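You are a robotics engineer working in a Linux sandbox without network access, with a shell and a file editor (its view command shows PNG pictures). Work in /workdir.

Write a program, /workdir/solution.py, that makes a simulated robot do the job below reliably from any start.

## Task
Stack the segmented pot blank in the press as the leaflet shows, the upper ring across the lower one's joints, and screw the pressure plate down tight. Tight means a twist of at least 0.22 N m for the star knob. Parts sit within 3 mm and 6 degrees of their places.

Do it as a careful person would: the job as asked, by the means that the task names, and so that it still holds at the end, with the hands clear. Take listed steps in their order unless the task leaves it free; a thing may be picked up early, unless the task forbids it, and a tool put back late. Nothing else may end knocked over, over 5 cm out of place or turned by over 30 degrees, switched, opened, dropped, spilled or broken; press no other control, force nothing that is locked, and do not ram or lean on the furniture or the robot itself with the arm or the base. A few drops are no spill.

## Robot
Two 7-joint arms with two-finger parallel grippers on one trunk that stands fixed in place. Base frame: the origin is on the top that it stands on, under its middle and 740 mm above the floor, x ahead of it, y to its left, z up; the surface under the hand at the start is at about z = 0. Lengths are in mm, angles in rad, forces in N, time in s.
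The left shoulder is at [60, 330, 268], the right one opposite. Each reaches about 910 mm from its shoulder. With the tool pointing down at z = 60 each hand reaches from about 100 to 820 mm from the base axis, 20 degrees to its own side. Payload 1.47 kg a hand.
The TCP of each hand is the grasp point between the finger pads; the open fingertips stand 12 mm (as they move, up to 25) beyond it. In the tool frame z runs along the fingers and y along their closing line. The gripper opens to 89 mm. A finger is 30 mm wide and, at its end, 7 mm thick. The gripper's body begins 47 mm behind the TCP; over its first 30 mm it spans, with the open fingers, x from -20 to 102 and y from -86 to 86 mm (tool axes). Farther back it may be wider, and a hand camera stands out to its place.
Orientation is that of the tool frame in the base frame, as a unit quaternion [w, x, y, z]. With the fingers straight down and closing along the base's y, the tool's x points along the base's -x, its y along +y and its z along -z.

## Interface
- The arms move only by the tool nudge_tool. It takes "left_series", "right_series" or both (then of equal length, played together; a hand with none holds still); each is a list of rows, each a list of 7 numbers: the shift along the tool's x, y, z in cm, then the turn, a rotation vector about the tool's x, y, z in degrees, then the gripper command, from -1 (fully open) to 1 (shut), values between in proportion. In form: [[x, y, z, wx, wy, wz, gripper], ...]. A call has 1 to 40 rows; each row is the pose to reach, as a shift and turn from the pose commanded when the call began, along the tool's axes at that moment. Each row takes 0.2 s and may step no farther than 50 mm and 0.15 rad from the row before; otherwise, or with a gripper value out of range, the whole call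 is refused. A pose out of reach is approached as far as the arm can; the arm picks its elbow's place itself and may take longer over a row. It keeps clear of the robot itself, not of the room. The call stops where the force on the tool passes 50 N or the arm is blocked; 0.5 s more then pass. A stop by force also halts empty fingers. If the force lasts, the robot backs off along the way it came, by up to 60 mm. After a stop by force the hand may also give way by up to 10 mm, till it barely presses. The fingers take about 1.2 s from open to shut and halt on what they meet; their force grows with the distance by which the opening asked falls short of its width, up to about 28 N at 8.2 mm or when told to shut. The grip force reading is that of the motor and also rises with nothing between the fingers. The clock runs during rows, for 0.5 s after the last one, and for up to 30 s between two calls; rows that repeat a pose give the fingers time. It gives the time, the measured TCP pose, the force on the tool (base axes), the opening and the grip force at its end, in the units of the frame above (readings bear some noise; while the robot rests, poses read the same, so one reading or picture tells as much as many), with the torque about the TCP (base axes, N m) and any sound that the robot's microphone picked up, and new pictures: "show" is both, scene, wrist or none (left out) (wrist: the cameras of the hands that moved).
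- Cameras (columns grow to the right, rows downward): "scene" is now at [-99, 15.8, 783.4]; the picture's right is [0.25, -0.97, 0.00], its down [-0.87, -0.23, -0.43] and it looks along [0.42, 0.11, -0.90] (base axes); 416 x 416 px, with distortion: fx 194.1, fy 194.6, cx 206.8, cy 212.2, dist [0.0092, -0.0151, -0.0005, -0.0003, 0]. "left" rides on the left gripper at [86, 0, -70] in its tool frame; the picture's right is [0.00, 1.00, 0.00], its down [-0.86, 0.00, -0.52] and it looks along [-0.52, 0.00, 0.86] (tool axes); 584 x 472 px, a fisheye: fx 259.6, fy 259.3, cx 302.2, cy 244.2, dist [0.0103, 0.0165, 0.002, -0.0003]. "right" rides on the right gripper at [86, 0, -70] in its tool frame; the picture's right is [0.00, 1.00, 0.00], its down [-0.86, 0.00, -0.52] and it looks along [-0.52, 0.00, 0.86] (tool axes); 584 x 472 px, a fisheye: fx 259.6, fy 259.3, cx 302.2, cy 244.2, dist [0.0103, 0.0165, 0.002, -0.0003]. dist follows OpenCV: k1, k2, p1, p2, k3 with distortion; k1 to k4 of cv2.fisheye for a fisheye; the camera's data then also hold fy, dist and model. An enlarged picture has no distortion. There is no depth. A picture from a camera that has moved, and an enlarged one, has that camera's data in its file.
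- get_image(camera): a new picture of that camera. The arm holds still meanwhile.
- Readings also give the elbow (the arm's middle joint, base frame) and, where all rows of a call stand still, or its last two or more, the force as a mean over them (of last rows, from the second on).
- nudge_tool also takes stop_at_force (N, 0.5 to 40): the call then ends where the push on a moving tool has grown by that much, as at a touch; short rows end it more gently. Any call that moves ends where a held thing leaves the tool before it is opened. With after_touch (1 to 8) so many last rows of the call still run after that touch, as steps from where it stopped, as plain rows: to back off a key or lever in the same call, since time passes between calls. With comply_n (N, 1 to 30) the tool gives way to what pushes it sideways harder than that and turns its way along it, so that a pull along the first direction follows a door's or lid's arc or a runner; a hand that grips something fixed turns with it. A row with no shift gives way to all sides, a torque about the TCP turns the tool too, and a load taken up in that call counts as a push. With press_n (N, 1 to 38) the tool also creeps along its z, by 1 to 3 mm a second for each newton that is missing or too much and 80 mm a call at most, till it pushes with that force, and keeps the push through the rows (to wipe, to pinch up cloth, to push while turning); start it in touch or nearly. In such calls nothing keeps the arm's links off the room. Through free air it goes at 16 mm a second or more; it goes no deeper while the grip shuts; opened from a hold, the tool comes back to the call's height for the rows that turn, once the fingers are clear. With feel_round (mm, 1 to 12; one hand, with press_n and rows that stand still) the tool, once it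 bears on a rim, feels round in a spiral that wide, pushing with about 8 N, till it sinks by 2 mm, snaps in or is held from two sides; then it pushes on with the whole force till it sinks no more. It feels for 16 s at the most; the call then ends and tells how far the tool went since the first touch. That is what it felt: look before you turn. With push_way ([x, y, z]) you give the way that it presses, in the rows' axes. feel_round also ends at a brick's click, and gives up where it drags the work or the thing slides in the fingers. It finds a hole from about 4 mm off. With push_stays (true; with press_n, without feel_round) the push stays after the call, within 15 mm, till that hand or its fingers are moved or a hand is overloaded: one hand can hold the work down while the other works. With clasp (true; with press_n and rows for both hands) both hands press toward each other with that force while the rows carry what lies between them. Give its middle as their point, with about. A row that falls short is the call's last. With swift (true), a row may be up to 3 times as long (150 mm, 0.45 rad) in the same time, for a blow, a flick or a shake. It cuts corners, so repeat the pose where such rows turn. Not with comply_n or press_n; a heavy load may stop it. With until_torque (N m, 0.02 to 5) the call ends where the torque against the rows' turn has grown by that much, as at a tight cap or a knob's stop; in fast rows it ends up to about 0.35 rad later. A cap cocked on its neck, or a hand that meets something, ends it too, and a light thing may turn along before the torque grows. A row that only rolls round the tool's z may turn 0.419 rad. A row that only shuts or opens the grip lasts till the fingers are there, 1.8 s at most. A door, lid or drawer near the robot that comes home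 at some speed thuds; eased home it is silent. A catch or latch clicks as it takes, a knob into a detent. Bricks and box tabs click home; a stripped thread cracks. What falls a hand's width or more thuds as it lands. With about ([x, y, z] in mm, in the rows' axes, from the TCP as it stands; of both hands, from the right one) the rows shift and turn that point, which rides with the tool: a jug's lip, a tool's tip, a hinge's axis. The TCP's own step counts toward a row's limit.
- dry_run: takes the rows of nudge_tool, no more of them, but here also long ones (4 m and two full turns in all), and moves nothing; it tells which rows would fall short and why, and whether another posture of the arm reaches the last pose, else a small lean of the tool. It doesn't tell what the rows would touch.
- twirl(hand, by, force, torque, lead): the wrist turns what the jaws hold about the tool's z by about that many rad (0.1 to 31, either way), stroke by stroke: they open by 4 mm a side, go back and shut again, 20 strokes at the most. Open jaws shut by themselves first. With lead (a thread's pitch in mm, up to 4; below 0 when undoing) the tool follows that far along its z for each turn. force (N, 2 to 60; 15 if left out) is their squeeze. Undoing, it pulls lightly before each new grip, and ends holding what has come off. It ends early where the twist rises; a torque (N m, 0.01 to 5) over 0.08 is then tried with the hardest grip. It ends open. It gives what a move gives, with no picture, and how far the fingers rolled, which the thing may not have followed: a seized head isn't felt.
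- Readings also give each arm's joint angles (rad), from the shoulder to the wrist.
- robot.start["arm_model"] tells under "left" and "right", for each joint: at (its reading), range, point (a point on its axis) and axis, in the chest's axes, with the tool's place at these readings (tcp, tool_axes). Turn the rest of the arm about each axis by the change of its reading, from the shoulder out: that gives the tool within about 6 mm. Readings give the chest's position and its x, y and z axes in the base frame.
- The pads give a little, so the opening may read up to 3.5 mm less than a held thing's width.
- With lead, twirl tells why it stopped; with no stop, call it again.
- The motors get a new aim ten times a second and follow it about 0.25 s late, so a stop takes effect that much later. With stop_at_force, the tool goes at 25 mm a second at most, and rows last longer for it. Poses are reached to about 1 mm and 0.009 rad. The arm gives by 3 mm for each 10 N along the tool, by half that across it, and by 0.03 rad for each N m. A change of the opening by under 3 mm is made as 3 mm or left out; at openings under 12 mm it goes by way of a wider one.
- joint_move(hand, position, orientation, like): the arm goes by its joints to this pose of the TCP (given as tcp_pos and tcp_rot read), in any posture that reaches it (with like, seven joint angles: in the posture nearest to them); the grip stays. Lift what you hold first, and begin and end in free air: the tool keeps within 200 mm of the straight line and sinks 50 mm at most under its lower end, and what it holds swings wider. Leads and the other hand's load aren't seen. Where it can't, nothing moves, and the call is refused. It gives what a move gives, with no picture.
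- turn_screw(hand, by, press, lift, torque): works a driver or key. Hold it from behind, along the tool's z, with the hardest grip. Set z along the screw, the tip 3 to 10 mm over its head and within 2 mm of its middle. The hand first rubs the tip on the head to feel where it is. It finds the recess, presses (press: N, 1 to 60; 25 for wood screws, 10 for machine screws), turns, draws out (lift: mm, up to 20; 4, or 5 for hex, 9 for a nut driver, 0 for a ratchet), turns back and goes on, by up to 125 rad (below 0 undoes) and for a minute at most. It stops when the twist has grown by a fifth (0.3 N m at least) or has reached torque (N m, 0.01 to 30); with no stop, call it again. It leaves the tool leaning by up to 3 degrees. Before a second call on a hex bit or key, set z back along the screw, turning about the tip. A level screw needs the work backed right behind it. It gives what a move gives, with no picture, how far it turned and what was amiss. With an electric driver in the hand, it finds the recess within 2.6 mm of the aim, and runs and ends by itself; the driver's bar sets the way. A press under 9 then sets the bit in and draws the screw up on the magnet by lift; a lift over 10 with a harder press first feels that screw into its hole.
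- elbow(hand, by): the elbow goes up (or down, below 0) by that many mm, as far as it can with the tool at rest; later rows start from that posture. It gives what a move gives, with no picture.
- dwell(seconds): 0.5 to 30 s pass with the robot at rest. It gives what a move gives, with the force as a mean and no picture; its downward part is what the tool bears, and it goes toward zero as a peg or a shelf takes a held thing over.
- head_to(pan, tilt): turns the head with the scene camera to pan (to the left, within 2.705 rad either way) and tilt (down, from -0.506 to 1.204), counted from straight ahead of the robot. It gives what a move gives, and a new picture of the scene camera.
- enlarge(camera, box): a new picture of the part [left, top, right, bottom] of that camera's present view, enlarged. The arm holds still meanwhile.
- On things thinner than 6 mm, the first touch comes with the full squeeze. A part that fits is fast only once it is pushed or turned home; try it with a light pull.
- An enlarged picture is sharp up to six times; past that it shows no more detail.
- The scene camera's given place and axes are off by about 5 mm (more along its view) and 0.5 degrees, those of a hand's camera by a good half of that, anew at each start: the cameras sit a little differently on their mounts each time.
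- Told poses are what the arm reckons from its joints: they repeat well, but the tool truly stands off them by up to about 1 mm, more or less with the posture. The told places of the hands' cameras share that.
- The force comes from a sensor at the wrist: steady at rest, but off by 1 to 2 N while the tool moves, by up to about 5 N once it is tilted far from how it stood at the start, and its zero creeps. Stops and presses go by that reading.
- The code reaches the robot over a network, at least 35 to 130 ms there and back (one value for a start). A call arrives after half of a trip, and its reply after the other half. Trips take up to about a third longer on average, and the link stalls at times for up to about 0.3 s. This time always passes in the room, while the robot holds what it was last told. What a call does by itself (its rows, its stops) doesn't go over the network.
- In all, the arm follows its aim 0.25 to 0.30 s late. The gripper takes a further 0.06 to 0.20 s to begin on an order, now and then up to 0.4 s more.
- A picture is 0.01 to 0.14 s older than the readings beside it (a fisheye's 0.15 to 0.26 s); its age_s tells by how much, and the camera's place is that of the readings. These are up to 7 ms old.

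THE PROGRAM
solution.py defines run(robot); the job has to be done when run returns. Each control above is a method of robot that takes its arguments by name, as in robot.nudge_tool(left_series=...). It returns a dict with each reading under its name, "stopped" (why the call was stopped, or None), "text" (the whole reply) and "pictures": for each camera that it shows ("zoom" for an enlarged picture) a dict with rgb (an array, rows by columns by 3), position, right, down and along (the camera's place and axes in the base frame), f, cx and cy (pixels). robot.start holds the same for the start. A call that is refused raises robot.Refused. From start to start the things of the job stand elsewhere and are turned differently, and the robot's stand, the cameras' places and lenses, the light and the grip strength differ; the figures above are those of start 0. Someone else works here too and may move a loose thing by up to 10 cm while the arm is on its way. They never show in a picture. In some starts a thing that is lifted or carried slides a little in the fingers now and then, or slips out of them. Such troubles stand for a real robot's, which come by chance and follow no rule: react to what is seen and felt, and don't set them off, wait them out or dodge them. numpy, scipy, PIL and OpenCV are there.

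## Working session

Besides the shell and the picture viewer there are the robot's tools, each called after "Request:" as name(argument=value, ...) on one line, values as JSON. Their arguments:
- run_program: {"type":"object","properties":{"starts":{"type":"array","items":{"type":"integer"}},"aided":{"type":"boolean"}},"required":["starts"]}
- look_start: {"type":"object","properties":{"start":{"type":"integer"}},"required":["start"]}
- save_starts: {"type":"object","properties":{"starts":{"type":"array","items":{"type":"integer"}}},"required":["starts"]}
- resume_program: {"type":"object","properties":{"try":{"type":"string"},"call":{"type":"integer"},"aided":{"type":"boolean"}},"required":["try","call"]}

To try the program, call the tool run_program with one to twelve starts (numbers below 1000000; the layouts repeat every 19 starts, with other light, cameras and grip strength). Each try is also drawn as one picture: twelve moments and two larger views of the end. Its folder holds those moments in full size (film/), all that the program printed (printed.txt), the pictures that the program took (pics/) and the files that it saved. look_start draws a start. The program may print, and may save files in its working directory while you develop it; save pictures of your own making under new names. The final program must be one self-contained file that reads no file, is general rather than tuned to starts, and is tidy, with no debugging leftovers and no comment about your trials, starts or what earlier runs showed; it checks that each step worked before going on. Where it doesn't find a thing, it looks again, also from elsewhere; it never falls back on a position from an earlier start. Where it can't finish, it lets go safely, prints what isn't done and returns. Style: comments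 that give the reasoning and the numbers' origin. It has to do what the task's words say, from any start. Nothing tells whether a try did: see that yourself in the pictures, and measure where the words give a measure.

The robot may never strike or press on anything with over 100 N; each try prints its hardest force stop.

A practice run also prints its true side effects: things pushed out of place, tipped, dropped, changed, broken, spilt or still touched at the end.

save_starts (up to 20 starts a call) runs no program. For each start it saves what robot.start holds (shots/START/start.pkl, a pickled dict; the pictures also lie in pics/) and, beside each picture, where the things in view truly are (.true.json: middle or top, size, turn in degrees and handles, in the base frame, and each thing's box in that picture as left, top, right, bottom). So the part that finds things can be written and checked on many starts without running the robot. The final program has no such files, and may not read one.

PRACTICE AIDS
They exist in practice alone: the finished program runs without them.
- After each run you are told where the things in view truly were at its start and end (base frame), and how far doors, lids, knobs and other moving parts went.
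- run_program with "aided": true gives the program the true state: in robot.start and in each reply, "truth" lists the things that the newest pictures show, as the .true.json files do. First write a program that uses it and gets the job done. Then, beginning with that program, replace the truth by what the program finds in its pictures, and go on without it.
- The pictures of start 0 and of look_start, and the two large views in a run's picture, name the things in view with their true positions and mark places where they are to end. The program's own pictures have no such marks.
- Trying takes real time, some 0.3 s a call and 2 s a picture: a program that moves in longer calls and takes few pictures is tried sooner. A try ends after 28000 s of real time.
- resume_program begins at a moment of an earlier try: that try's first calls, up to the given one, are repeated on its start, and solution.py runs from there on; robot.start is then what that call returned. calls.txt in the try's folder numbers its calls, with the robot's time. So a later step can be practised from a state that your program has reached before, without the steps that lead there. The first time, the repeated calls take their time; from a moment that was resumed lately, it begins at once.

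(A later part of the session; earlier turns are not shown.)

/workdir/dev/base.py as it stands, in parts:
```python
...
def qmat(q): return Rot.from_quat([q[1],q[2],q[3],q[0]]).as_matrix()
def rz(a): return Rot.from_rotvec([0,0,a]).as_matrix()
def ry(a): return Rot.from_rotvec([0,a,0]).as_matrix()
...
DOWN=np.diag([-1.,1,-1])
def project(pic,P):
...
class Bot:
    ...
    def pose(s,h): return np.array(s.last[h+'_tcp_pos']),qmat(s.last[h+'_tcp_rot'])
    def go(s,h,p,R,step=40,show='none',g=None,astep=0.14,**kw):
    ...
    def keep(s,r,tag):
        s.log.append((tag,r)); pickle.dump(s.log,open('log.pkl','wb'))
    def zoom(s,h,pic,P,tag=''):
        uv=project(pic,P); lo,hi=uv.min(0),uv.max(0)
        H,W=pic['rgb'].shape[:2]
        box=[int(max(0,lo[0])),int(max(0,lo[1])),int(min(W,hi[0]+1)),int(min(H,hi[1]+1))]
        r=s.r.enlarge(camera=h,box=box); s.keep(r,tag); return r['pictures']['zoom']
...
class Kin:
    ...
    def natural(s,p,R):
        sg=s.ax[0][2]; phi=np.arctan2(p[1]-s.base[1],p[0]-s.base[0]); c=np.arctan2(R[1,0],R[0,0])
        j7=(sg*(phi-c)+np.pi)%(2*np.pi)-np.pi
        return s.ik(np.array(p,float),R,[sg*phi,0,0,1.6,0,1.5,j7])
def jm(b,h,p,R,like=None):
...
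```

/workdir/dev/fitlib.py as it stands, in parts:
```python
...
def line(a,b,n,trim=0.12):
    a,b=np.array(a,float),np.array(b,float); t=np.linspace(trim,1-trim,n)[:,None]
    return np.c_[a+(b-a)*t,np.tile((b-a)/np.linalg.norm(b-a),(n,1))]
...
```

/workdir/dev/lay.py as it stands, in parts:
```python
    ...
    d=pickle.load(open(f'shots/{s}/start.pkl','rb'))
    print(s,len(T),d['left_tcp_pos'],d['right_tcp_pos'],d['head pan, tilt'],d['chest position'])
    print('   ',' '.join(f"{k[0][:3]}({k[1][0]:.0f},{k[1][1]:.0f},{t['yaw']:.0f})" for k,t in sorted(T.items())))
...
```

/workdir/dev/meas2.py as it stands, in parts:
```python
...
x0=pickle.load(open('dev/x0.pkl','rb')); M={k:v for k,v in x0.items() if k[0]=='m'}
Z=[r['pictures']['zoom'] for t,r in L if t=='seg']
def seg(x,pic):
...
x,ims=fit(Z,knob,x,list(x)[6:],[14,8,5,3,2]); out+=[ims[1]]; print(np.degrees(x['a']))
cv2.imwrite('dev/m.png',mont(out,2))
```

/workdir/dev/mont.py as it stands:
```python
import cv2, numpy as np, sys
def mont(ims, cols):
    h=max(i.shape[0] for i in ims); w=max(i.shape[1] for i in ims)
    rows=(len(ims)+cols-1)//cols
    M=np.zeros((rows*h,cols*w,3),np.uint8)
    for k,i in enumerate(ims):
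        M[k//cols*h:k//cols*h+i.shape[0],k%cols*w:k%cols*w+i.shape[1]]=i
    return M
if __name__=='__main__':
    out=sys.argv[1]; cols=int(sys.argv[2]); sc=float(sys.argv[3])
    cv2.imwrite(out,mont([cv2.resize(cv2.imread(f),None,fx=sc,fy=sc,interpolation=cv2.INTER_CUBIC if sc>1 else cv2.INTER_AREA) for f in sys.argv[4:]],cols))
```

```bash
cd /workdir; grep TOUCH runs/005_start0/printed.txt | cut -c1-110; grep refused runs/005_start0/printed.txt; python3 - <<'E'
import cv2,glob,sys,pickle
sys.path.insert(0,'dev')
from fitlib import *
L=pickle.load(open('runs/005_start0/log.pkl','rb'))
r=L[1][1]; pic=r['pictures']['zoom']
p=np.array(r['left_tcp_pos']); R=qmat(r['left_tcp_rot'])
s=5;Y,Z=np.meshgrid(np.arange(-80,80,1/s),np.arange(-110,40,1/s))
uv=project(pic,p+np.c_[np.zeros(Y.size),Y.ravel(),Z.ravel()]@R.T).astype(np.float32)
im=cv2.remap(pic['rgb'],uv[:,0].reshape(Y.shape),uv[:,1].reshape(Y.shape),cv2.INTER_LINEAR)[...,::-1]
im=(255*(im/255.)**.6).astype(np.uint8).copy()
for y in range(-80,80,10): cv2.line(im,((y+80)*s,0),((y+80)*s,8),(0,0,255)); cv2.putText(im,str(y),((y+80)*s,20),0,.35,(0,0,255))
for z in range(-110,40,10): cv2.line(im,(0,(z+110)*s),(8,(z+110)*s),(0,0,255)); cv2.putText(im,str(z),(10,(z+110)*s),0,.35,(0,0,255))
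cv2.imwrite('dev/m.png',im)
E
```

```text
TOUCH w 24.0 s 20 y_out 26.8 [0.0, 1.5, 0.2] [0.05, -0.06, 0.01] stopped in row 24 (left hand): the force on t
TOUCH w 24.0 s 30 y_out 26.7 [0.3, 1.1, 0.0] [0.04, 0.01, 0.0] stopped in row 25 (left hand): the force on the
TOUCH w 24.0 s 40 y_out 26.8 [-0.1, 0.9, 0.3] [0.0, -0.03, 0.0] stopped in row 25 (left hand): the force on th
TOUCH w 24.3 s 45 y_out 31.1 [-0.2, 0.5, 0.9] [-0.04, 0.01, -0.02] stopped in row 22 (left hand): the force on
TOUCH w 24.3 s 50 y_out 36.0 [-0.4, 0.4, 2.0] [-0.07, -0.04, -0.01] stopped in row 19 (left hand): the force o
TOUCH w 24.3 s 55 y_out 40.4 [-0.1, -0.2, 0.3] [0.03, -0.03, 0.0] stopped in row 17 (left hand): the force on 
TOUCH w 24.3 s 60 y_out 50.4 [-0.2, 0.0, 0.8] [-0.01, -0.03, 0.0] stopped in row 12 (left hand): the force on 
TOUCH w 24.0 s 70 y_out 63.9 [0.1, 1.1, -0.1] [-0.01, -0.02, 0.01] stopped in row 5 (left hand): the force on 
TOUCH w 24.3 s 80 y_out 63.5 [-0.3, 0.9, 0.3] [-0.03, -0.05, 0.0] stopped in row 5 (left hand): the force on t
TOUCH w 24.3 s 86 y_out 64.1 [0.1, 0.7, 0.3] [-0.02, 0.02, 0.0] stopped in row 5 (left hand): the force on the
TOUCH w 31.2 s 20 y_out 30.2 [0.2, 1.0, 0.1] [0.05, -0.01, 0.0] stopped in row 23 (left hand): the force on th
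TOUCH w 31.2 s 30 y_out 30.2 [-0.1, 1.4, 0.0] [0.03, -0.05, 0.01] stopped in row 23 (left hand): the force on 
TOUCH w 31.2 s 40 y_out 30.2 [-0.4, 0.9, 0.3] [0.01, -0.04, -0.01] stopped in row 22 (left hand): the force on
TOUCH w 31.2 s 45 y_out 34.6 [0.2, 0.2, 1.0] [-0.01, -0.02, 0.01] stopped in row 20 (left hand): the force on 
TOUCH w 31.2 s 50 y_out 39.4 [-0.4, 0.3, 1.1] [-0.04, -0.05, -0.01] stopped in row 17 (left hand): the force o
TOUCH w 31.2 s 55 y_out 42.8 [0.7, -0.1, 0.5] [0.04, -0.01, 0.04] stopped in row 16 (left hand): the force on 
TOUCH w 31.2 s 60 y_out 49.9 [-0.1, -0.2, 0.4] [0.03, -0.02, -0.01] stopped in row 12 (left hand): the force o
TOUCH w 31.2 s 70 y_out 66.4 [-0.2, 1.4, 0.7] [-0.11, 0.01, -0.02] stopped in row 4 (left hand): the force on 
TOUCH w 31.2 s 80 y_out 66.7 [-0.1, 0.7, 0.1] [0.01, 0.0, 0.0] stopped in row 4 (left hand): the force on the 
TOUCH w 31.2 s 86 y_out 66.6 [-0.2, 0.8, 0.3] [-0.05, -0.01, -0.01] stopped in row 4 (left hand): the force on
TOUCH x 1 45 s 60 x_out 9.4 [-0.4, -0.5, -0.1] [0.07, -0.04, -0.02] stopped in row 18 (left hand): the force o
TOUCH x -1 45 s 60 x_out 9.1 [0.4, -0.4, 0.2] [0.02, 0.01, 0.02] stopped in row 18 (left hand): the force on t
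TOUCH x -1 45 s 80 x_out 18.7 [0.4, -0.3, 0.6] [0.02, 0.02, 0.01] stopped in row 13 (left hand): the force on Traceback (most recent call last):
  File "<stdin>", line 6, in <module>
KeyError: 'left_tcp_pos'
```

View /workdir/dev/m.png

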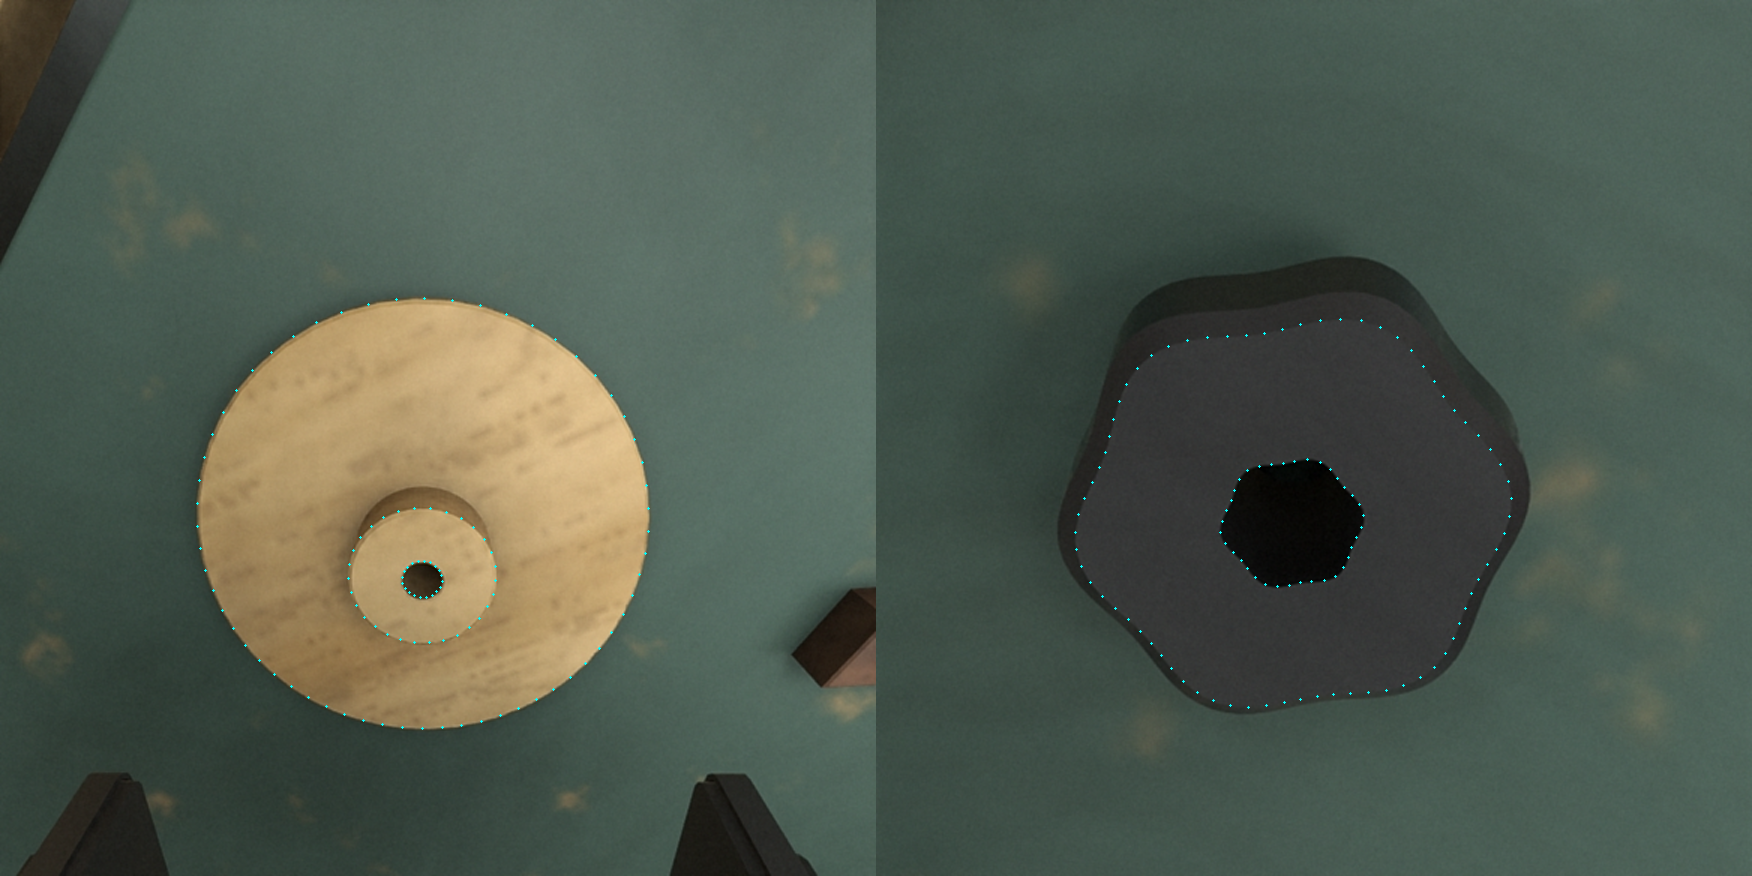

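```bash
cd /workdir; python3 - <<'E'
import cv2,glob,sys,pickle
sys.path.insert(0,'dev')
from fitlib import *
L=pickle.load(open('runs/005_start0/log.pkl','rb'))
print(L[0][1].keys(), L[1][1].keys())
r=L[1][1]; pic=r['pictures']['zoom']
R=rz(-np.pi/2)@DOWN; p=np.array([330,60,180.])
s=4;Y,Z=np.meshgrid(np.arange(-80,80,1/s),np.arange(-110,40,1/s))
uv=project(pic,p+np.c_[np.zeros(Y.size),Y.ravel(),Z.ravel()]@R.T).astype(np.float32)
im=cv2.remap(pic['rgb'],uv[:,0].reshape(Y.shape),uv[:,1].reshape(Y.shape),cv2.INTER_LINEAR)[...,::-1]
im=(255*(im/255.)**.6).astype(np.uint8).copy()
for y in range(-80,80,10): cv2.line(im,((y+80)*s,0),((y+80)*s,8),(0,0,255)); cv2.putText(im,str(y),((y+80)*s,20),0,.35,(0,0,255))
for z in range(-110,40,10): cv2.line(im,(0,(z+110)*s),(8,(z+110)*s),(0,0,255)); cv2.putText(im,str(z),(10,(z+110)*s),0,.35,(0,0,255))
cv2.imwrite('dev/m.png',im)
E
```

```text
dict_keys(['stopped', 'text', 'taken', 'pictures']) dict_keys(['stopped', 'text', '4.66 times; it has an f, cx and cy of its own', 'pictures'])
```

View /workdir/dev/m.png

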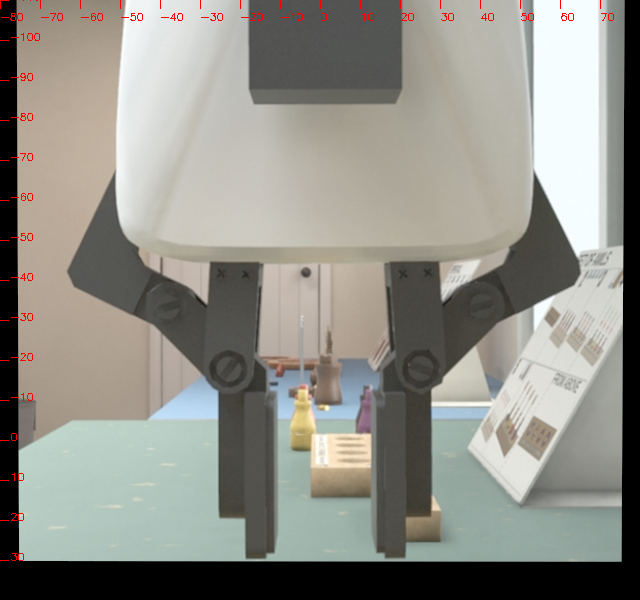

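```bash
cd /workdir; cat dev/base.py > solution.py; cat >> solution.py <<'E'
def run(robot):
    b=Bot(robot); h='left'; K=Kin(robot.start,h); KR=Kin(robot.start,'right')
    c=np.array([350.3,189.5,0])
    p=np.array([160,-630,380.]); R=rz(np.pi-1.25)@DOWN
    jm(b,'right',p,R,KR.natural(p,R))
    R=rz(np.pi)@DOWN
    p=c+[0,50,160]
    jm(b,h,p,R,K.natural(p,R)); b.go(h,p,R,g=1-2*28/88.8); robot.dwell(seconds=1)
    for dy in (50,):
        for s in (58,62,66,70,74,78,82,86):
            p=c+[40,dy,108-s+25]
            if s==58: b.go(h,[p[0],p[1],160],R)
            b.go(h,p,R,stop_at_force=4); r=b.go(h,p-[36,0,0],R,step=2,stop_at_force=2.5)
            print('TOUCH x',dy,'s',s,'x_out',round(abs(r['left_tcp_pos'][0]-c[0])-5,1),r['left_ft_force'],r['left_wrist_torque'],r['stopped'])
            b.go(h,p,R)
        b.go(h,[p[0],p[1],200],R)
    # fingertip width against the rod
    for dy in (17.5,25):
      for s in (2,6,12,20,30,40):
        p=c+[30,dy,108-s+25]
        if s==2: b.go(h,[p[0],p[1],160],R)
        b.go(h,p,R,stop_at_force=4); r=b.go(h,p-[28,0,0],R,step=2,stop_at_force=2.5)
        print('TOUCH tip',dy+(0 if dy<20 else 0),'s',s,'x_out',round(abs(r['left_tcp_pos'][0]-c[0])-5,1),r['left_ft_force'],r['left_wrist_torque'],r['stopped'])
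        b.go(h,p,R)
      b.go(h,[p[0],p[1],200],R)
    def dry(h,p,R):
        p0,R0=b.pose(h); rows=[]
        for pp in (p+[0,0,120],p):
            rows.append([float(v) for v in (*(R0.T@(pp-p0)/10),*np.degrees(Rot.from_matrix(R0.T@R).as_rotvec()),0)])
        r=robot.dry_run(**{h+'_series':rows}); return r
    p=np.array([300,430,250.]); jm(b,h,p,R,K.natural(p,R))
    for xy,yaw in (((115,431),113),((121,417),158),((32,239),13)):
      for flip in (0,180):
        for tilt in (-30,0,20,35):
            R=rz(np.radians(yaw+flip)-np.pi)@DOWN@ry(-np.radians(tilt))
            p=np.array([*xy,13.])-25*R[:,2]
            r=dry(h,p,R); print('DRY',xy,flip,tilt,r['text'].replace('\n',' | '))
    print(r)
E
```

```text
(no output)
```

Request:
run_program(starts=[0])

```text
start 0: the program ran to its end; ended at 124 s after 95 calls; force stops 0; side effects: none; picture: runs/006_start0/film.png
truly, at the start (base frame, mm): walnut segment middle [159.0, 233.0, 11.0], turned 84.0 degrees; walnut segment middle [456.0, -66.0, 11.0], turned 136.0 degrees; maple segment middle [190.0, 137.0, 11.0], turned -125.0 degrees; maple segment middle [236.0, -57.0, 11.0], turned -82.0 degrees; padauk segment middle [352.0, 35.0, 11.0], turned -105.0 degrees; padauk segment middle [115.0, 431.0, 11.0], turned 113.0 degrees; walnut segment middle [222.0, -144.0, 11.0], turned 136.0 degrees; walnut segment middle [104.0, 146.0, 11.0], turned 39.0 degrees; maple segment middle [217.0, 633.0, 11.0], turned -6.0 degrees; maple segment middle [423.0, 31.0, 11.0], turned -40.0 degrees; padauk segment middle [321.0, 406.0, 11.0], turned -30.0 degrees; padauk segment middle [368.0, 481.0, 11.0], turned -141.0 degrees; pressure plate middle [311.0, -281.0, 16.0], turned -23.0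 degrees; star knob middle [408.0, 349.0, 12.0], turned 141.0 degrees; leaflet middle [631.0, 221.0, 133.0], turned -90.0 degrees
truly, at the end (base frame, mm): walnut segment middle [159.0, 233.0, 11.0], turned 84.0 degrees; walnut segment middle [456.0, -66.0, 11.0], turned 136.0 degrees; maple segment middle [190.0, 137.0, 11.0], turned -125.0 degrees; maple segment middle [236.0, -57.0, 11.0], turned -82.0 degrees; padauk segment middle [352.0, 35.0, 11.0], turned -105.0 degrees; padauk segment middle [115.0, 431.0, 11.0], turned 113.0 degrees; walnut segment middle [222.0, -144.0, 11.0], turned 136.0 degrees; walnut segment middle [104.0, 146.0, 11.0], turned 39.0 degrees; maple segment middle [217.0, 633.0, 11.0], turned -6.0 degrees; maple segment middle [423.0, 31.0, 11.0], turned -40.0 degrees; padauk segment middle [321.0, 406.0, 11.0], turned -30.0 degrees; padauk segment middle [368.0, 481.0, 11.0], turned -141.0 degrees; pressure plate middle [311.0, -281.0, 16.0], turned -23.0 degrees; star knob middle [408.0, 349.0, 12.0], turned 141.0 degrees; leaflet middle [631.0, 221.0, 133.0], turned -90.0 degrees
 here)
DRY (121, 417) 180 0 left hand would fall short: row 1, 2 (row 1: the arm would meet the robot's body; short by 29.0 mm and 0.052 rad; no clear posture reaches the last pose from here)
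DRY (121, 417) 180 20 left hand would fall short: row 1, 2 (row 1: the arm would meet the robot's body; short by 14.0 mm and 0.035 rad; no clear posture reaches the last pose from here)
DRY (121, 417) 180 35 left hand would fall short: row 2 (row 2: the arm would meet the robot's body; short by 100.0 mm and 0.0 rad; no clear posture reaches the last pose from here; it does with the tool turned by [-0.192, 0.087, 0.157] rad about the base axes)
DRY (32, 239) 0 -30 left hand would fall short: row 1, 2 (row 1: the arm would meet the robot's body; short by 220.0 mm and 0.349 rad; no clear posture reaches the last pose from here)
DRY (32, 239) 0 0 left hand would fall short: row 1, 2 (row 1: the arm would meet the robot's body; short by 186.0 mm and 0.122 rad; no clear posture reaches the last pose from here)
DRY (32, 239) 0 20 left hand would fall short: row 1, 2 (row 1: the arm would meet the robot's body; short by 161.0 mm and 0.192 rad; no clear posture reaches the last pose from here)
DRY (32, 239) 0 35 left hand would fall short: row 1, 2 (row 1: the arm would meet the robot's body; short by 140.0 mm and 0.279 rad; no clear posture reaches the last pose from here)
DRY (32, 239) 180 -30 left hand would fall short: row 1, 2 (row 1: the arm would meet the robot's body; short by 177.0 mm and 1.571 rad; no clear posture reaches the last pose from here)
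DRY (32, 239) 180 0 left hand would fall short: row 1, 2 (row 1: the arm would meet the robot's body; short by 204.0 mm and 1.745 rad; no clear posture reaches the last pose from here)
DRY (32, 239) 180 20 left hand would fall short: row 1, 2 (row 1: the arm would meet the robot's body; short by 211.0 mm and 1.763 rad; no clear posture reaches the last pose from here)
DRY (32, 239) 180 35 left hand would fall short: row 1, 2 (row 1: the arm would meet the robot's body; short by 219.0 mm and 1.798 rad; no clear posture reaches the last pose from here)
{'stopped': None, 'text': "left hand would fall short: row 1, 2 (row 1: the arm would meet the robot's body; short by 219.0 mm and 1.798 rad; no clear posture reaches the last pose from here)", 'left hand would fall short': "row 1, 2 (row 1: the arm would meet the robot's body; short by 219.0 mm and 1.798 rad; no clear posture reaches the last pose from here)", 'pictures': {}}
```

```bash
cd /workdir; grep TOUCH runs/006_start0/printed.txt | cut -c1-60; grep DRY runs/006_start0/printed.txt | head -12 | cut -c1-250;  grep refused runs/006_start0/printed.txt
```

```text
TOUCH x 50 s 58 x_out 3.0 [0.0, -0.2, 0.2] [0.03, 0.0, 0.0] 
TOUCH x 50 s 62 x_out 5.6 [0.4, 0.0, 0.3] [0.02, 0.0, 0.02] 
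TOUCH x 50 s 66 x_out 5.6 [0.4, 0.4, -0.2] [-0.01, -0.01, 0.
TOUCH x 50 s 70 x_out 5.3 [0.6, -0.4, -0.2] [0.06, -0.01, 0.
TOUCH x 50 s 74 x_out 6.8 [0.2, -0.2, 0.2] [0.06, -0.02, 0.0
TOUCH x 50 s 78 x_out 11.0 [-0.1, -0.2, 0.5] [0.05, -0.03, -
TOUCH x 50 s 82 x_out 15.7 [0.6, 1.7, 0.3] [-0.07, 0.03, -0.
TOUCH x 50 s 86 x_out 15.9 [0.3, -0.1, 0.3] [0.02, 0.02, 0.0
TOUCH tip 17.5 s 2 x_out 14.5 [0.8, -0.6, 0.0] [0.05, -0.02,
TOUCH tip 17.5 s 6 x_out 14.8 [0.2, -0.3, 0.6] [0.03, -0.06,
TOUCH tip 17.5 s 12 x_out 14.9 [0.7, -0.5, -0.3] [0.02, -0.0
TOUCH tip 17.5 s 20 x_out 15.0 [0.7, 0.0, 0.4] [0.02, 0.01, 
TOUCH tip 17.5 s 30 x_out 15.0 [0.9, -0.1, 0.2] [0.0, 0.03, 
TOUCH tip 17.5 s 40 x_out 15.4 [0.3, -0.2, 0.5] [-0.01, 0.01
TOUCH tip 25 s 2 x_out 12.9 [0.1, 0.2, 0.5] [0.04, -0.01, -0
TOUCH tip 25 s 6 x_out 14.3 [0.7, -0.1, -0.1] [0.04, -0.02, 
TOUCH tip 25 s 12 x_out 13.3 [0.3, 0.5, -0.1] [0.06, -0.06, 
TOUCH tip 25 s 20 x_out 13.5 [0.4, 0.2, 0.3] [0.05, -0.03, 0
TOUCH tip 25 s 30 x_out 14.2 [0.5, -0.1, 0.3] [0.01, -0.01, 
TOUCH tip 25 s 40 x_out 13.2 [0.0, 0.2, 0.4] [0.02, -0.02, 0
DRY (115, 431) 0 -30 left hand would fall short: row 1, 2 (row 1: the arm would meet the robot's body; short by 48.0 mm and 0.471 rad; no clear posture reaches the last pose from here)
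DRY (115, 431) 0 0 left hand would fall short: row 1, 2 (row 1: the arm would meet the robot's body; short by 9.0 mm and 0.087 rad; another posture of the arm reaches the last pose)
DRY (115, 431) 0 20 every row is in reach
DRY (115, 431) 0 35 every row is in reach
DRY (115, 431) 180 -30 every row is in reach
DRY (115, 431) 180 0 left hand would fall short: row 1, 2 (row 1: the arm would meet the robot's body; short by 28.0 mm and 0.157 rad; no clear posture reaches the last pose from here; it does with the tool turned by [-0.244, -0.105, 0.0] rad about t
DRY (115, 431) 180 20 left hand would fall short: row 1, 2 (row 1: the arm would meet the robot's body; short by 41.0 mm and 0.244 rad; no clear posture reaches the last pose from here; it does with the tool turned by [-0.471, 0.175, 0.122] rad about
DRY (115, 431) 180 35 left hand would fall short: row 1, 2 (row 1: the arm would meet the robot's body; short by 45.0 mm and 0.279 rad; no clear posture reaches the last pose from here)
DRY (121, 417) 0 -30 left hand would fall short: row 1, 2 (row 1: the arm would meet the robot's body; short by 8.0 mm and 0.122 rad; no clear posture reaches the last pose from here)
DRY (121, 417) 0 0 left hand would fall short: row 1, 2 (row 1: the arm would meet the robot's body; short by 36.0 mm and 0.489 rad; no clear posture reaches the last pose from here)
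DRY (121, 417) 0 20 left hand would fall short: row 1, 2 (row 1: the arm would meet the robot's body; short by 43.0 mm and 0.576 rad; no clear posture reaches the last pose from here)
DRY (121, 417) 0 35 left hand would fall short: row 1, 2 (row 1: the arm would meet the robot's body; short by 43.0 mm and 0.559 rad; no clear posture reaches the last pose from here)
```

```bash
cd /workdir; cat dev/base.py > solution.py; cat >> solution.py <<'E'
def run(robot):
    b=Bot(robot); h='left'; K=Kin(robot.start,h); KR=Kin(robot.start,'right')
    c=np.array([350.3,189.5,0])
    p=np.array([160,-630,380.]); R=rz(np.pi-1.25)@DOWN
    jm(b,'right',p,R,KR.natural(p,R))
    t=np.radians(16)
    def tool(cam,t): return rz(cam-np.pi)@DOWN@ry(-t)
    R=tool(np.radians(-39.6),t); print(R)
    tip=np.array([423.6,30.7,14]); p=tip-25*R[:,2]
    jm(b,h,p+[0,0,120],R,K.natural(p+[0,0,120],R)); 
    cmd=p+[0,0,120]
    def rel(d,hold=1,**kw):
        rows=[[float(v) for v in (*(R.T@np.array(d)/10),0,0,0,b.g[h])]]*hold
        b.last=robot.nudge_tool(left_series=rows,**kw); return b.pose(h)
    for hold in (1,1,3,10):
        p1,R1=rel([0,0,0],hold); print('HOLD',hold,np.round(p1-cmd,1),np.round(Rot.from_matrix(R1@R.T).as_rotvec(),3))
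    for d in [[.25,0,0]]*8+[[-.25,0,0]]*8+[[0,.25,0]]*6+[[0,-.25,0]]*6+[[0,0,-10]]*3+[[0,0,10]]*3:
        cmd=cmd+d; p1,R1=rel(d); print('STEP',d,np.round(p1-cmd,1),np.round(Rot.from_matrix(R1@R.T).as_rotvec(),3))
    b.go(h,p+[0,0,35],R,g=0,show='wrist'); b.keep(b.last,'full'); b.zoom(h,b.last['pictures'][h],[tip+[x,y,z] for x in(-40,40) for y in (-40,40) for z in (-14,8)],'pre')
    b.go(h,p,R,stop_at_force=4)
    r=b.go(h,p,R,g=1); r=b.go(h,p,R,g=1,show='wrist'); print(r['text']); b.keep(r,'full'); pic=r['pictures'][h]
    b.zoom(h,pic,[tip+[x,y,z] for x in(-35,35) for y in (-35,35) for z in (-14,8)],'held')
    b.go(h,p+[0,0,130],R)
    # maple slot at azimuth 60 deg: long side outward. segment yaw s.t. local +y points inward
    az=np.radians(60); u=np.array([np.cos(az),np.sin(az),0]); R=tool(az+np.pi/2,t)
    p=c+50*u+[0,0,32]-25*R[:,2]
    jm(b,h,p+[0,0,110],R,K.natural(p+[0,0,110],R))
    r=b.go(h,p+[0,0,8],R,show='wrist'); b.keep(r,'full'); pic=r['pictures'][h]
    b.zoom(h,pic,[c+50*u+[x,y,z] for x in(-35,35) for y in (-35,35) for z in (18,48)],'held')
    for dr in (5,3,2.5,2,1.5,1,.5,0,-.5,-1,-1.5,-2,-3):
        b.go(h,p+dr*u+[0,0,7],R); r=b.go(h,p+dr*u-[0,0,4],R,step=1,stop_at_force=3)
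        p1,R1=b.pose(h); e=p1+25*R1[:,2]-(p+25*R[:,2])
        print('TOUCH',dr,'r',round(e@u,1),'z',round(e[2],1),r['left_ft_force'],r['left_gripper_width'])
        b.go(h,p+dr*u+[0,0,7],R)
    b.go(h,p+[0,0,7],R); r=b.go(h,p-[0,0,4],R,step=1,stop_at_force=3)
    p1,R1=b.pose(h); r=b.go(h,p1,R1,g=1-2*29/88.8); r=b.go(h,p1,R1); print(r['text'])
    r=b.go(h,p1+[0,0,110],R,show='wrist'); b.keep(r,'full'); pic=r['pictures'][h]
    b.zoom(h,pic,[c+[x,y,z] for x in(-70,70) for y in (-70,70) for z in (18,48)],'after')
E
```

```text
(no output)
```

Request:
run_program(starts=[0])

```text
start 0: the program ran to its end; ended at 109 s after 95 calls; force stops 0; side effects: none; picture: runs/007_start0/film.png
truly, at the start (base frame, mm): walnut segment middle [159.0, 233.0, 11.0], turned 84.0 degrees; walnut segment middle [456.0, -66.0, 11.0], turned 136.0 degrees; maple segment middle [190.0, 137.0, 11.0], turned -125.0 degrees; maple segment middle [236.0, -57.0, 11.0], turned -82.0 degrees; padauk segment middle [352.0, 35.0, 11.0], turned -105.0 degrees; padauk segment middle [115.0, 431.0, 11.0], turned 113.0 degrees; walnut segment middle [222.0, -144.0, 11.0], turned 136.0 degrees; walnut segment middle [104.0, 146.0, 11.0], turned 39.0 degrees; maple segment middle [217.0, 633.0, 11.0], turned -6.0 degrees; maple segment middle [423.0, 31.0, 11.0], turned -40.0 degrees; padauk segment middle [321.0, 406.0, 11.0], turned -30.0 degrees; padauk segment middle [368.0, 481.0, 11.0], turned -141.0 degrees; pressure plate middle [311.0, -281.0, 16.0], turned -23.0 degrees; star knob middle [408.0, 349.0, 12.0], turned 141.0 degrees; leaflet middle [631.0, 221.0, 133.0], turned -90.0 degrees
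truly, at the end (base frame, mm): walnut segment middle [159.0, 233.0, 11.0], turned 84.0 degrees; walnut segment middle [456.0, -66.0, 11.0], turned 136.0 degrees; maple segment middle [190.0, 137.0, 11.0], turned -125.0 degrees; maple segment middle [236.0, -57.0, 11.0], turned -82.0 degrees; padauk segment middle [352.0, 35.0, 11.0], turned -105.0 degrees; walnut segment middle [222.0, -144.0, 11.0], turned 136.0 degrees; walnut segment middle [104.0, 146.0, 11.0], turned 39.0 degrees; maple segment middle [217.0, 633.0, 11.0], turned -6.0 degrees; maple segment middle [375.0, 232.0, 30.0], turned 150.0 degrees; padauk segment middle [321.0, 406.0, 11.0], turned -30.0 degrees; padauk segment middle [368.0, 481.0, 11.0], turned -141.0 degrees; pressure plate middle [311.0, -281.0, 16.0], turned -23.0 degrees; star knob middle [408.0, 349.0, 12.0], turned 141.0 degrees; leaflet middle [631.0, 221.0, 133.0], turned -90.0 degrees
changed by as much as was asked; the commanded pose now lies on the row's line, as far along as the tool got [0.372, -0.239, -0.033, 2.983, 0.314, 0.127, 2.651]
TOUCH -2 r -2.4 z 4.8 [-0.1, -0.2, -0.1] 24.0
go left [368.3 234.5  63. ] err [-0.2  0.3 -0.2] [ 0.001 -0.003  0.003] None [0.36, -0.251, -0.026, 2.985, 0.305, 0.14, 2.656]
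go left [367.8 233.6  63. ] err [-0.2  0.2 -0.2] [ 0.002  0.006 -0.006] None [0.368, -0.251, -0.037, 2.979, 0.311, 0.152, 2.644]
go left [367.8 233.6  52. ] err [-0.1 -0.   8.6] [ 0.002  0.006 -0.006] stopped in row 4 (left hand): the force on the tool changed by as much as was asked; the commanded pose now lies on the row's line, as far along as the tool got [0.379, -0.241, -0.044, 2.979, 0.321, 0.141, 2.635]
TOUCH -3 r -3.2 z 4.5 [-0.1, -0.3, 0.4] 24.0
go left [367.8 233.6  63. ] err [-0.2 -0.  -0. ] [ 0.001 -0.003  0.003] None [0.36, -0.253, -0.021, 2.986, 0.307, 0.138, 2.66]
go left [369.3 236.2  63. ] err [-0.1 -0.2 -0.3] [ 0.001 -0.003  0.003] None [0.36, -0.25, -0.031, 2.983, 0.309, 0.138, 2.648]
go left [369.3 236.2  52. ] err [ 0.7 -0.   7.2] [0.001 0.005 0.003] stopped in row 6 (left hand): the force on the tool changed by as much as was asked; the commanded pose now lies on the row's line, as far along as the tool got [0.38, -0.229, -0.052, 2.974, 0.33, 0.133, 2.627]
go left [370.  236.2  59.2] err [ 0.   0.  -0.1] [0. 0. 0.] None [0.38, -0.229, -0.052, 2.974, 0.33, 0.133, 2.627]
go left [370.  236.2  59.2] err [-0.1  0.  -0.1] [0. 0. 0.] None [0.38, -0.229, -0.052, 2.974, 0.33, 0.133, 2.627]
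t: 107.2
left_tcp_pos: [369.9, 236.2, 59.1]
left_tcp_rot: [0.132, 0.255, 0.957, -0.036]
left_ft_force: [0.0, -0.3, -0.1]
left_wrist_torque: [0.04, -0.01, 0.02]
left_gripper_width: 28.8
left_finger_force: 0.0
left_joint angles: [0.38, -0.229, -0.052, 2.974, 0.33, 0.133, 2.627]
left_elbow: [46.8, 338.1, 565.0]
right_tcp_pos: [159.9, -630.1, 380.2]
right_tcp_rot: [-0.002, 0.813, -0.583, 0.0]
right_ft_force: [0.1, 0.1, 0.0]
right_wrist_torque: [-0.01, 0.03, 0.0]
right_gripper_width: 88.8
right_finger_force: 0.1
right_joint angles: [-1.203, -0.524, -0.035, 2.089, -0.014, 1.578, 0.012]
right_elbow: [22.0, -236.0, 547.9]
left joints allow a turn about the tool's z of: [6.283, -0.873]
chest position: [0.1, -0.1, 267.8]
chest axes: [[1.0, 0.0, 0.0], [0.0, 1.0, 0.0], [0.0, 0.0, 1.0]]
head pan, tilt: [0.255, 1.124]
go left [370.  236.2 169.2] err [-1.   1.2  0.7] [-0.006 -0.006  0.002] None [0.201, -0.656, 0.063, 2.876, 0.188, 0.653, 2.74]
```

```bash
cd /workdir; grep -E "HOLD|STEP|TOUCH|width|finger_force" runs/007_start0/printed.txt | cut -c1-90; python3 - <<'E'
import cv2,glob,sys,pickle
sys.path.insert(0,'dev')
from fitlib import *
L=pickle.load(open('runs/007_start0/log.pkl','rb'))
ims=[list(r['pictures'].values())[0]['rgb'][...,::-1] for t,r in L]
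cv2.imwrite('dev/m.png',cv2.resize(mont([ims[k] for k in (1,3,4,5,6,7)],3),None,fx=.8,fy=.8,interpolation=cv2.INTER_AREA))
E
```

```text
HOLD 1 [ 0.2 -0.1  0.5] [ 0.002 -0.005 -0.004]
HOLD 1 [ 0.3 -0.1  0.4] [ 0.002 -0.005 -0.004]
HOLD 3 [ 0.3 -0.1  0.4] [ 0.002 -0.005 -0.004]
HOLD 10 [ 0.3 -0.1  0.4] [ 0.002 -0.005 -0.004]
STEP [0.25, 0, 0] [ 0.  -0.1  0.4] [ 0.002 -0.005 -0.004]
STEP [0.25, 0, 0] [-0.2 -0.1  0.5] [ 0.002 -0.005 -0.004]
STEP [0.25, 0, 0] [0.4 0.1 0.2] [ 0.002 -0.005 -0.004]
STEP [0.25, 0, 0] [ 0.1 -0.   0.2] [ 0.002 -0.005 -0.004]
STEP [0.25, 0, 0] [-0.2 -0.   0.2] [ 0.002 -0.005 -0.004]
STEP [0.25, 0, 0] [-0.4 -0.   0.2] [ 0.002 -0.005 -0.004]
STEP [0.25, 0, 0] [0.3 0.3 0.3] [ 0.002 -0.005 -0.004]
STEP [0.25, 0, 0] [-0.   0.3  0.3] [ 0.002 -0.005 -0.004]
STEP [-0.25, 0, 0] [0.2 0.3 0.3] [ 0.002 -0.005 -0.004]
STEP [-0.25, 0, 0] [0.5 0.3 0.3] [ 0.002 -0.005 -0.004]
STEP [-0.25, 0, 0] [-0.3 -0.   0.2] [ 0.002 -0.005 -0.004]
STEP [-0.25, 0, 0] [ 0.1 -0.   0.2] [ 0.002 -0.005 -0.004]
STEP [-0.25, 0, 0] [ 0.3 -0.   0.2] [ 0.002 -0.005 -0.004]
STEP [-0.25, 0, 0] [ 0.6 -0.   0.2] [ 0.002 -0.005 -0.004]
STEP [-0.25, 0, 0] [-0.2 -0.3  0.1] [ 0.002 -0.005 -0.004]
STEP [-0.25, 0, 0] [ 0.2 -0.2  0.1] [ 0.002 -0.005 -0.004]
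STEP [0, 0.25, 0] [ 0.2 -0.5  0.1] [ 0.002 -0.005 -0.004]
STEP [0, 0.25, 0] [-0.2  0.3  0.2] [ 0.002 -0.005 -0.004]
STEP [0, 0.25, 0] [-0.2 -0.1  0.2] [ 0.002 -0.005 -0.004]
STEP [0, 0.25, 0] [-0.2 -0.3  0.2] [ 0.002 -0.005 -0.004]
STEP [0, 0.25, 0] [-0.2 -0.6  0.2] [ 0.002 -0.005 -0.004]
STEP [0, 0.25, 0] [-0.4  0.4  0.2] [ 0.002 -0.005 -0.004]
STEP [0, -0.25, 0] [-0.4  0.6  0.2] [ 0.002 -0.005 -0.004]
STEP [0, -0.25, 0] [-0.2 -0.1 -0.1] [ 0.002 -0.005 -0.004]
STEP [0, -0.25, 0] [-0.1  0.2 -0.1] [ 0.002 -0.005 -0.004]
STEP [0, -0.25, 0] [-0.1  0.5 -0.1] [ 0.002 -0.005 -0.004]
STEP [0, -0.25, 0] [ 0.3 -0.5 -0.1] [ 0.002 -0.005 -0.004]
STEP [0, -0.25, 0] [ 0.3 -0.2 -0.2] [ 0.002 -0.005 -0.004]
STEP [0, 0, -10] [-0.  -0.3 -0. ] [ 0.002 -0.005 -0.004]
STEP [0, 0, -10] [ 0.4 -0.1  0.1] [ 0.002 -0.005 -0.004]
STEP [0, 0, -10] [ 0.1 -0.  -0.1] [ 0.002 -0.005 -0.004]
STEP [0, 0, 10] [-0.   0.2  0.5] [ 0.002 -0.005 -0.004]
STEP [0, 0, 10] [-0.3 -0.  -0.1] [ 0.002 -0.003 -0.004]
STEP [0, 0, 10] [-0.2  0.1 -0.2] [ 0.002 -0.005 -0.004]
left_gripper_width: 24.0
left_finger_force: 28.2
right_gripper_width: 88.8
right_finger_force: 0.1
TOUCH 5 r 5.1 z 4.8 [-0.1, 0.0, 0.4] 24.0
TOUCH 3 r 2.8 z 4.1 [-0.5, -0.7, 0.3] 24.0
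TOUCH 2.5 r 2.3 z 3.8 [-0.4, -0.4, 0.1] 24.0
TOUCH 2 r 2.1 z 3.8 [-0.3, -0.1, 0.4] 24.0
TOUCH 1.5 r 1.0 z 2.8 [-0.8, -0.2, 0.4] 24.0
TOUCH 1 r 0.9 z 2.8 [-0.7, 0.1, 0.4] 24.0
TOUCH 0.5 r 0.5 z 2.5 [-0.1, -0.2, 0.0] 24.0
TOUCH 0 r 0.2 z 3.0 [-0.3, 0.1, 0.3] 24.0
TOUCH -0.5 r -0.3 z 3.2 [0.1, 0.8, 0.8] 24.0
TOUCH -1 r -0.6 z 3.7 [0.0, 0.0, 0.5] 24.0
TOUCH -1.5 r -0.2 z 3.3 [0.1, 0.6, 0.7] 24.0
TOUCH -2 r -2.4 z 4.8 [-0.1, -0.2, -0.1] 24.0
TOUCH -3 r -3.2 z 4.5 [-0.1, -0.3, 0.4] 24.0
left_gripper_width: 28.8
left_finger_force: 0.0
right_gripper_width: 88.8
right_finger_force: 0.1
```

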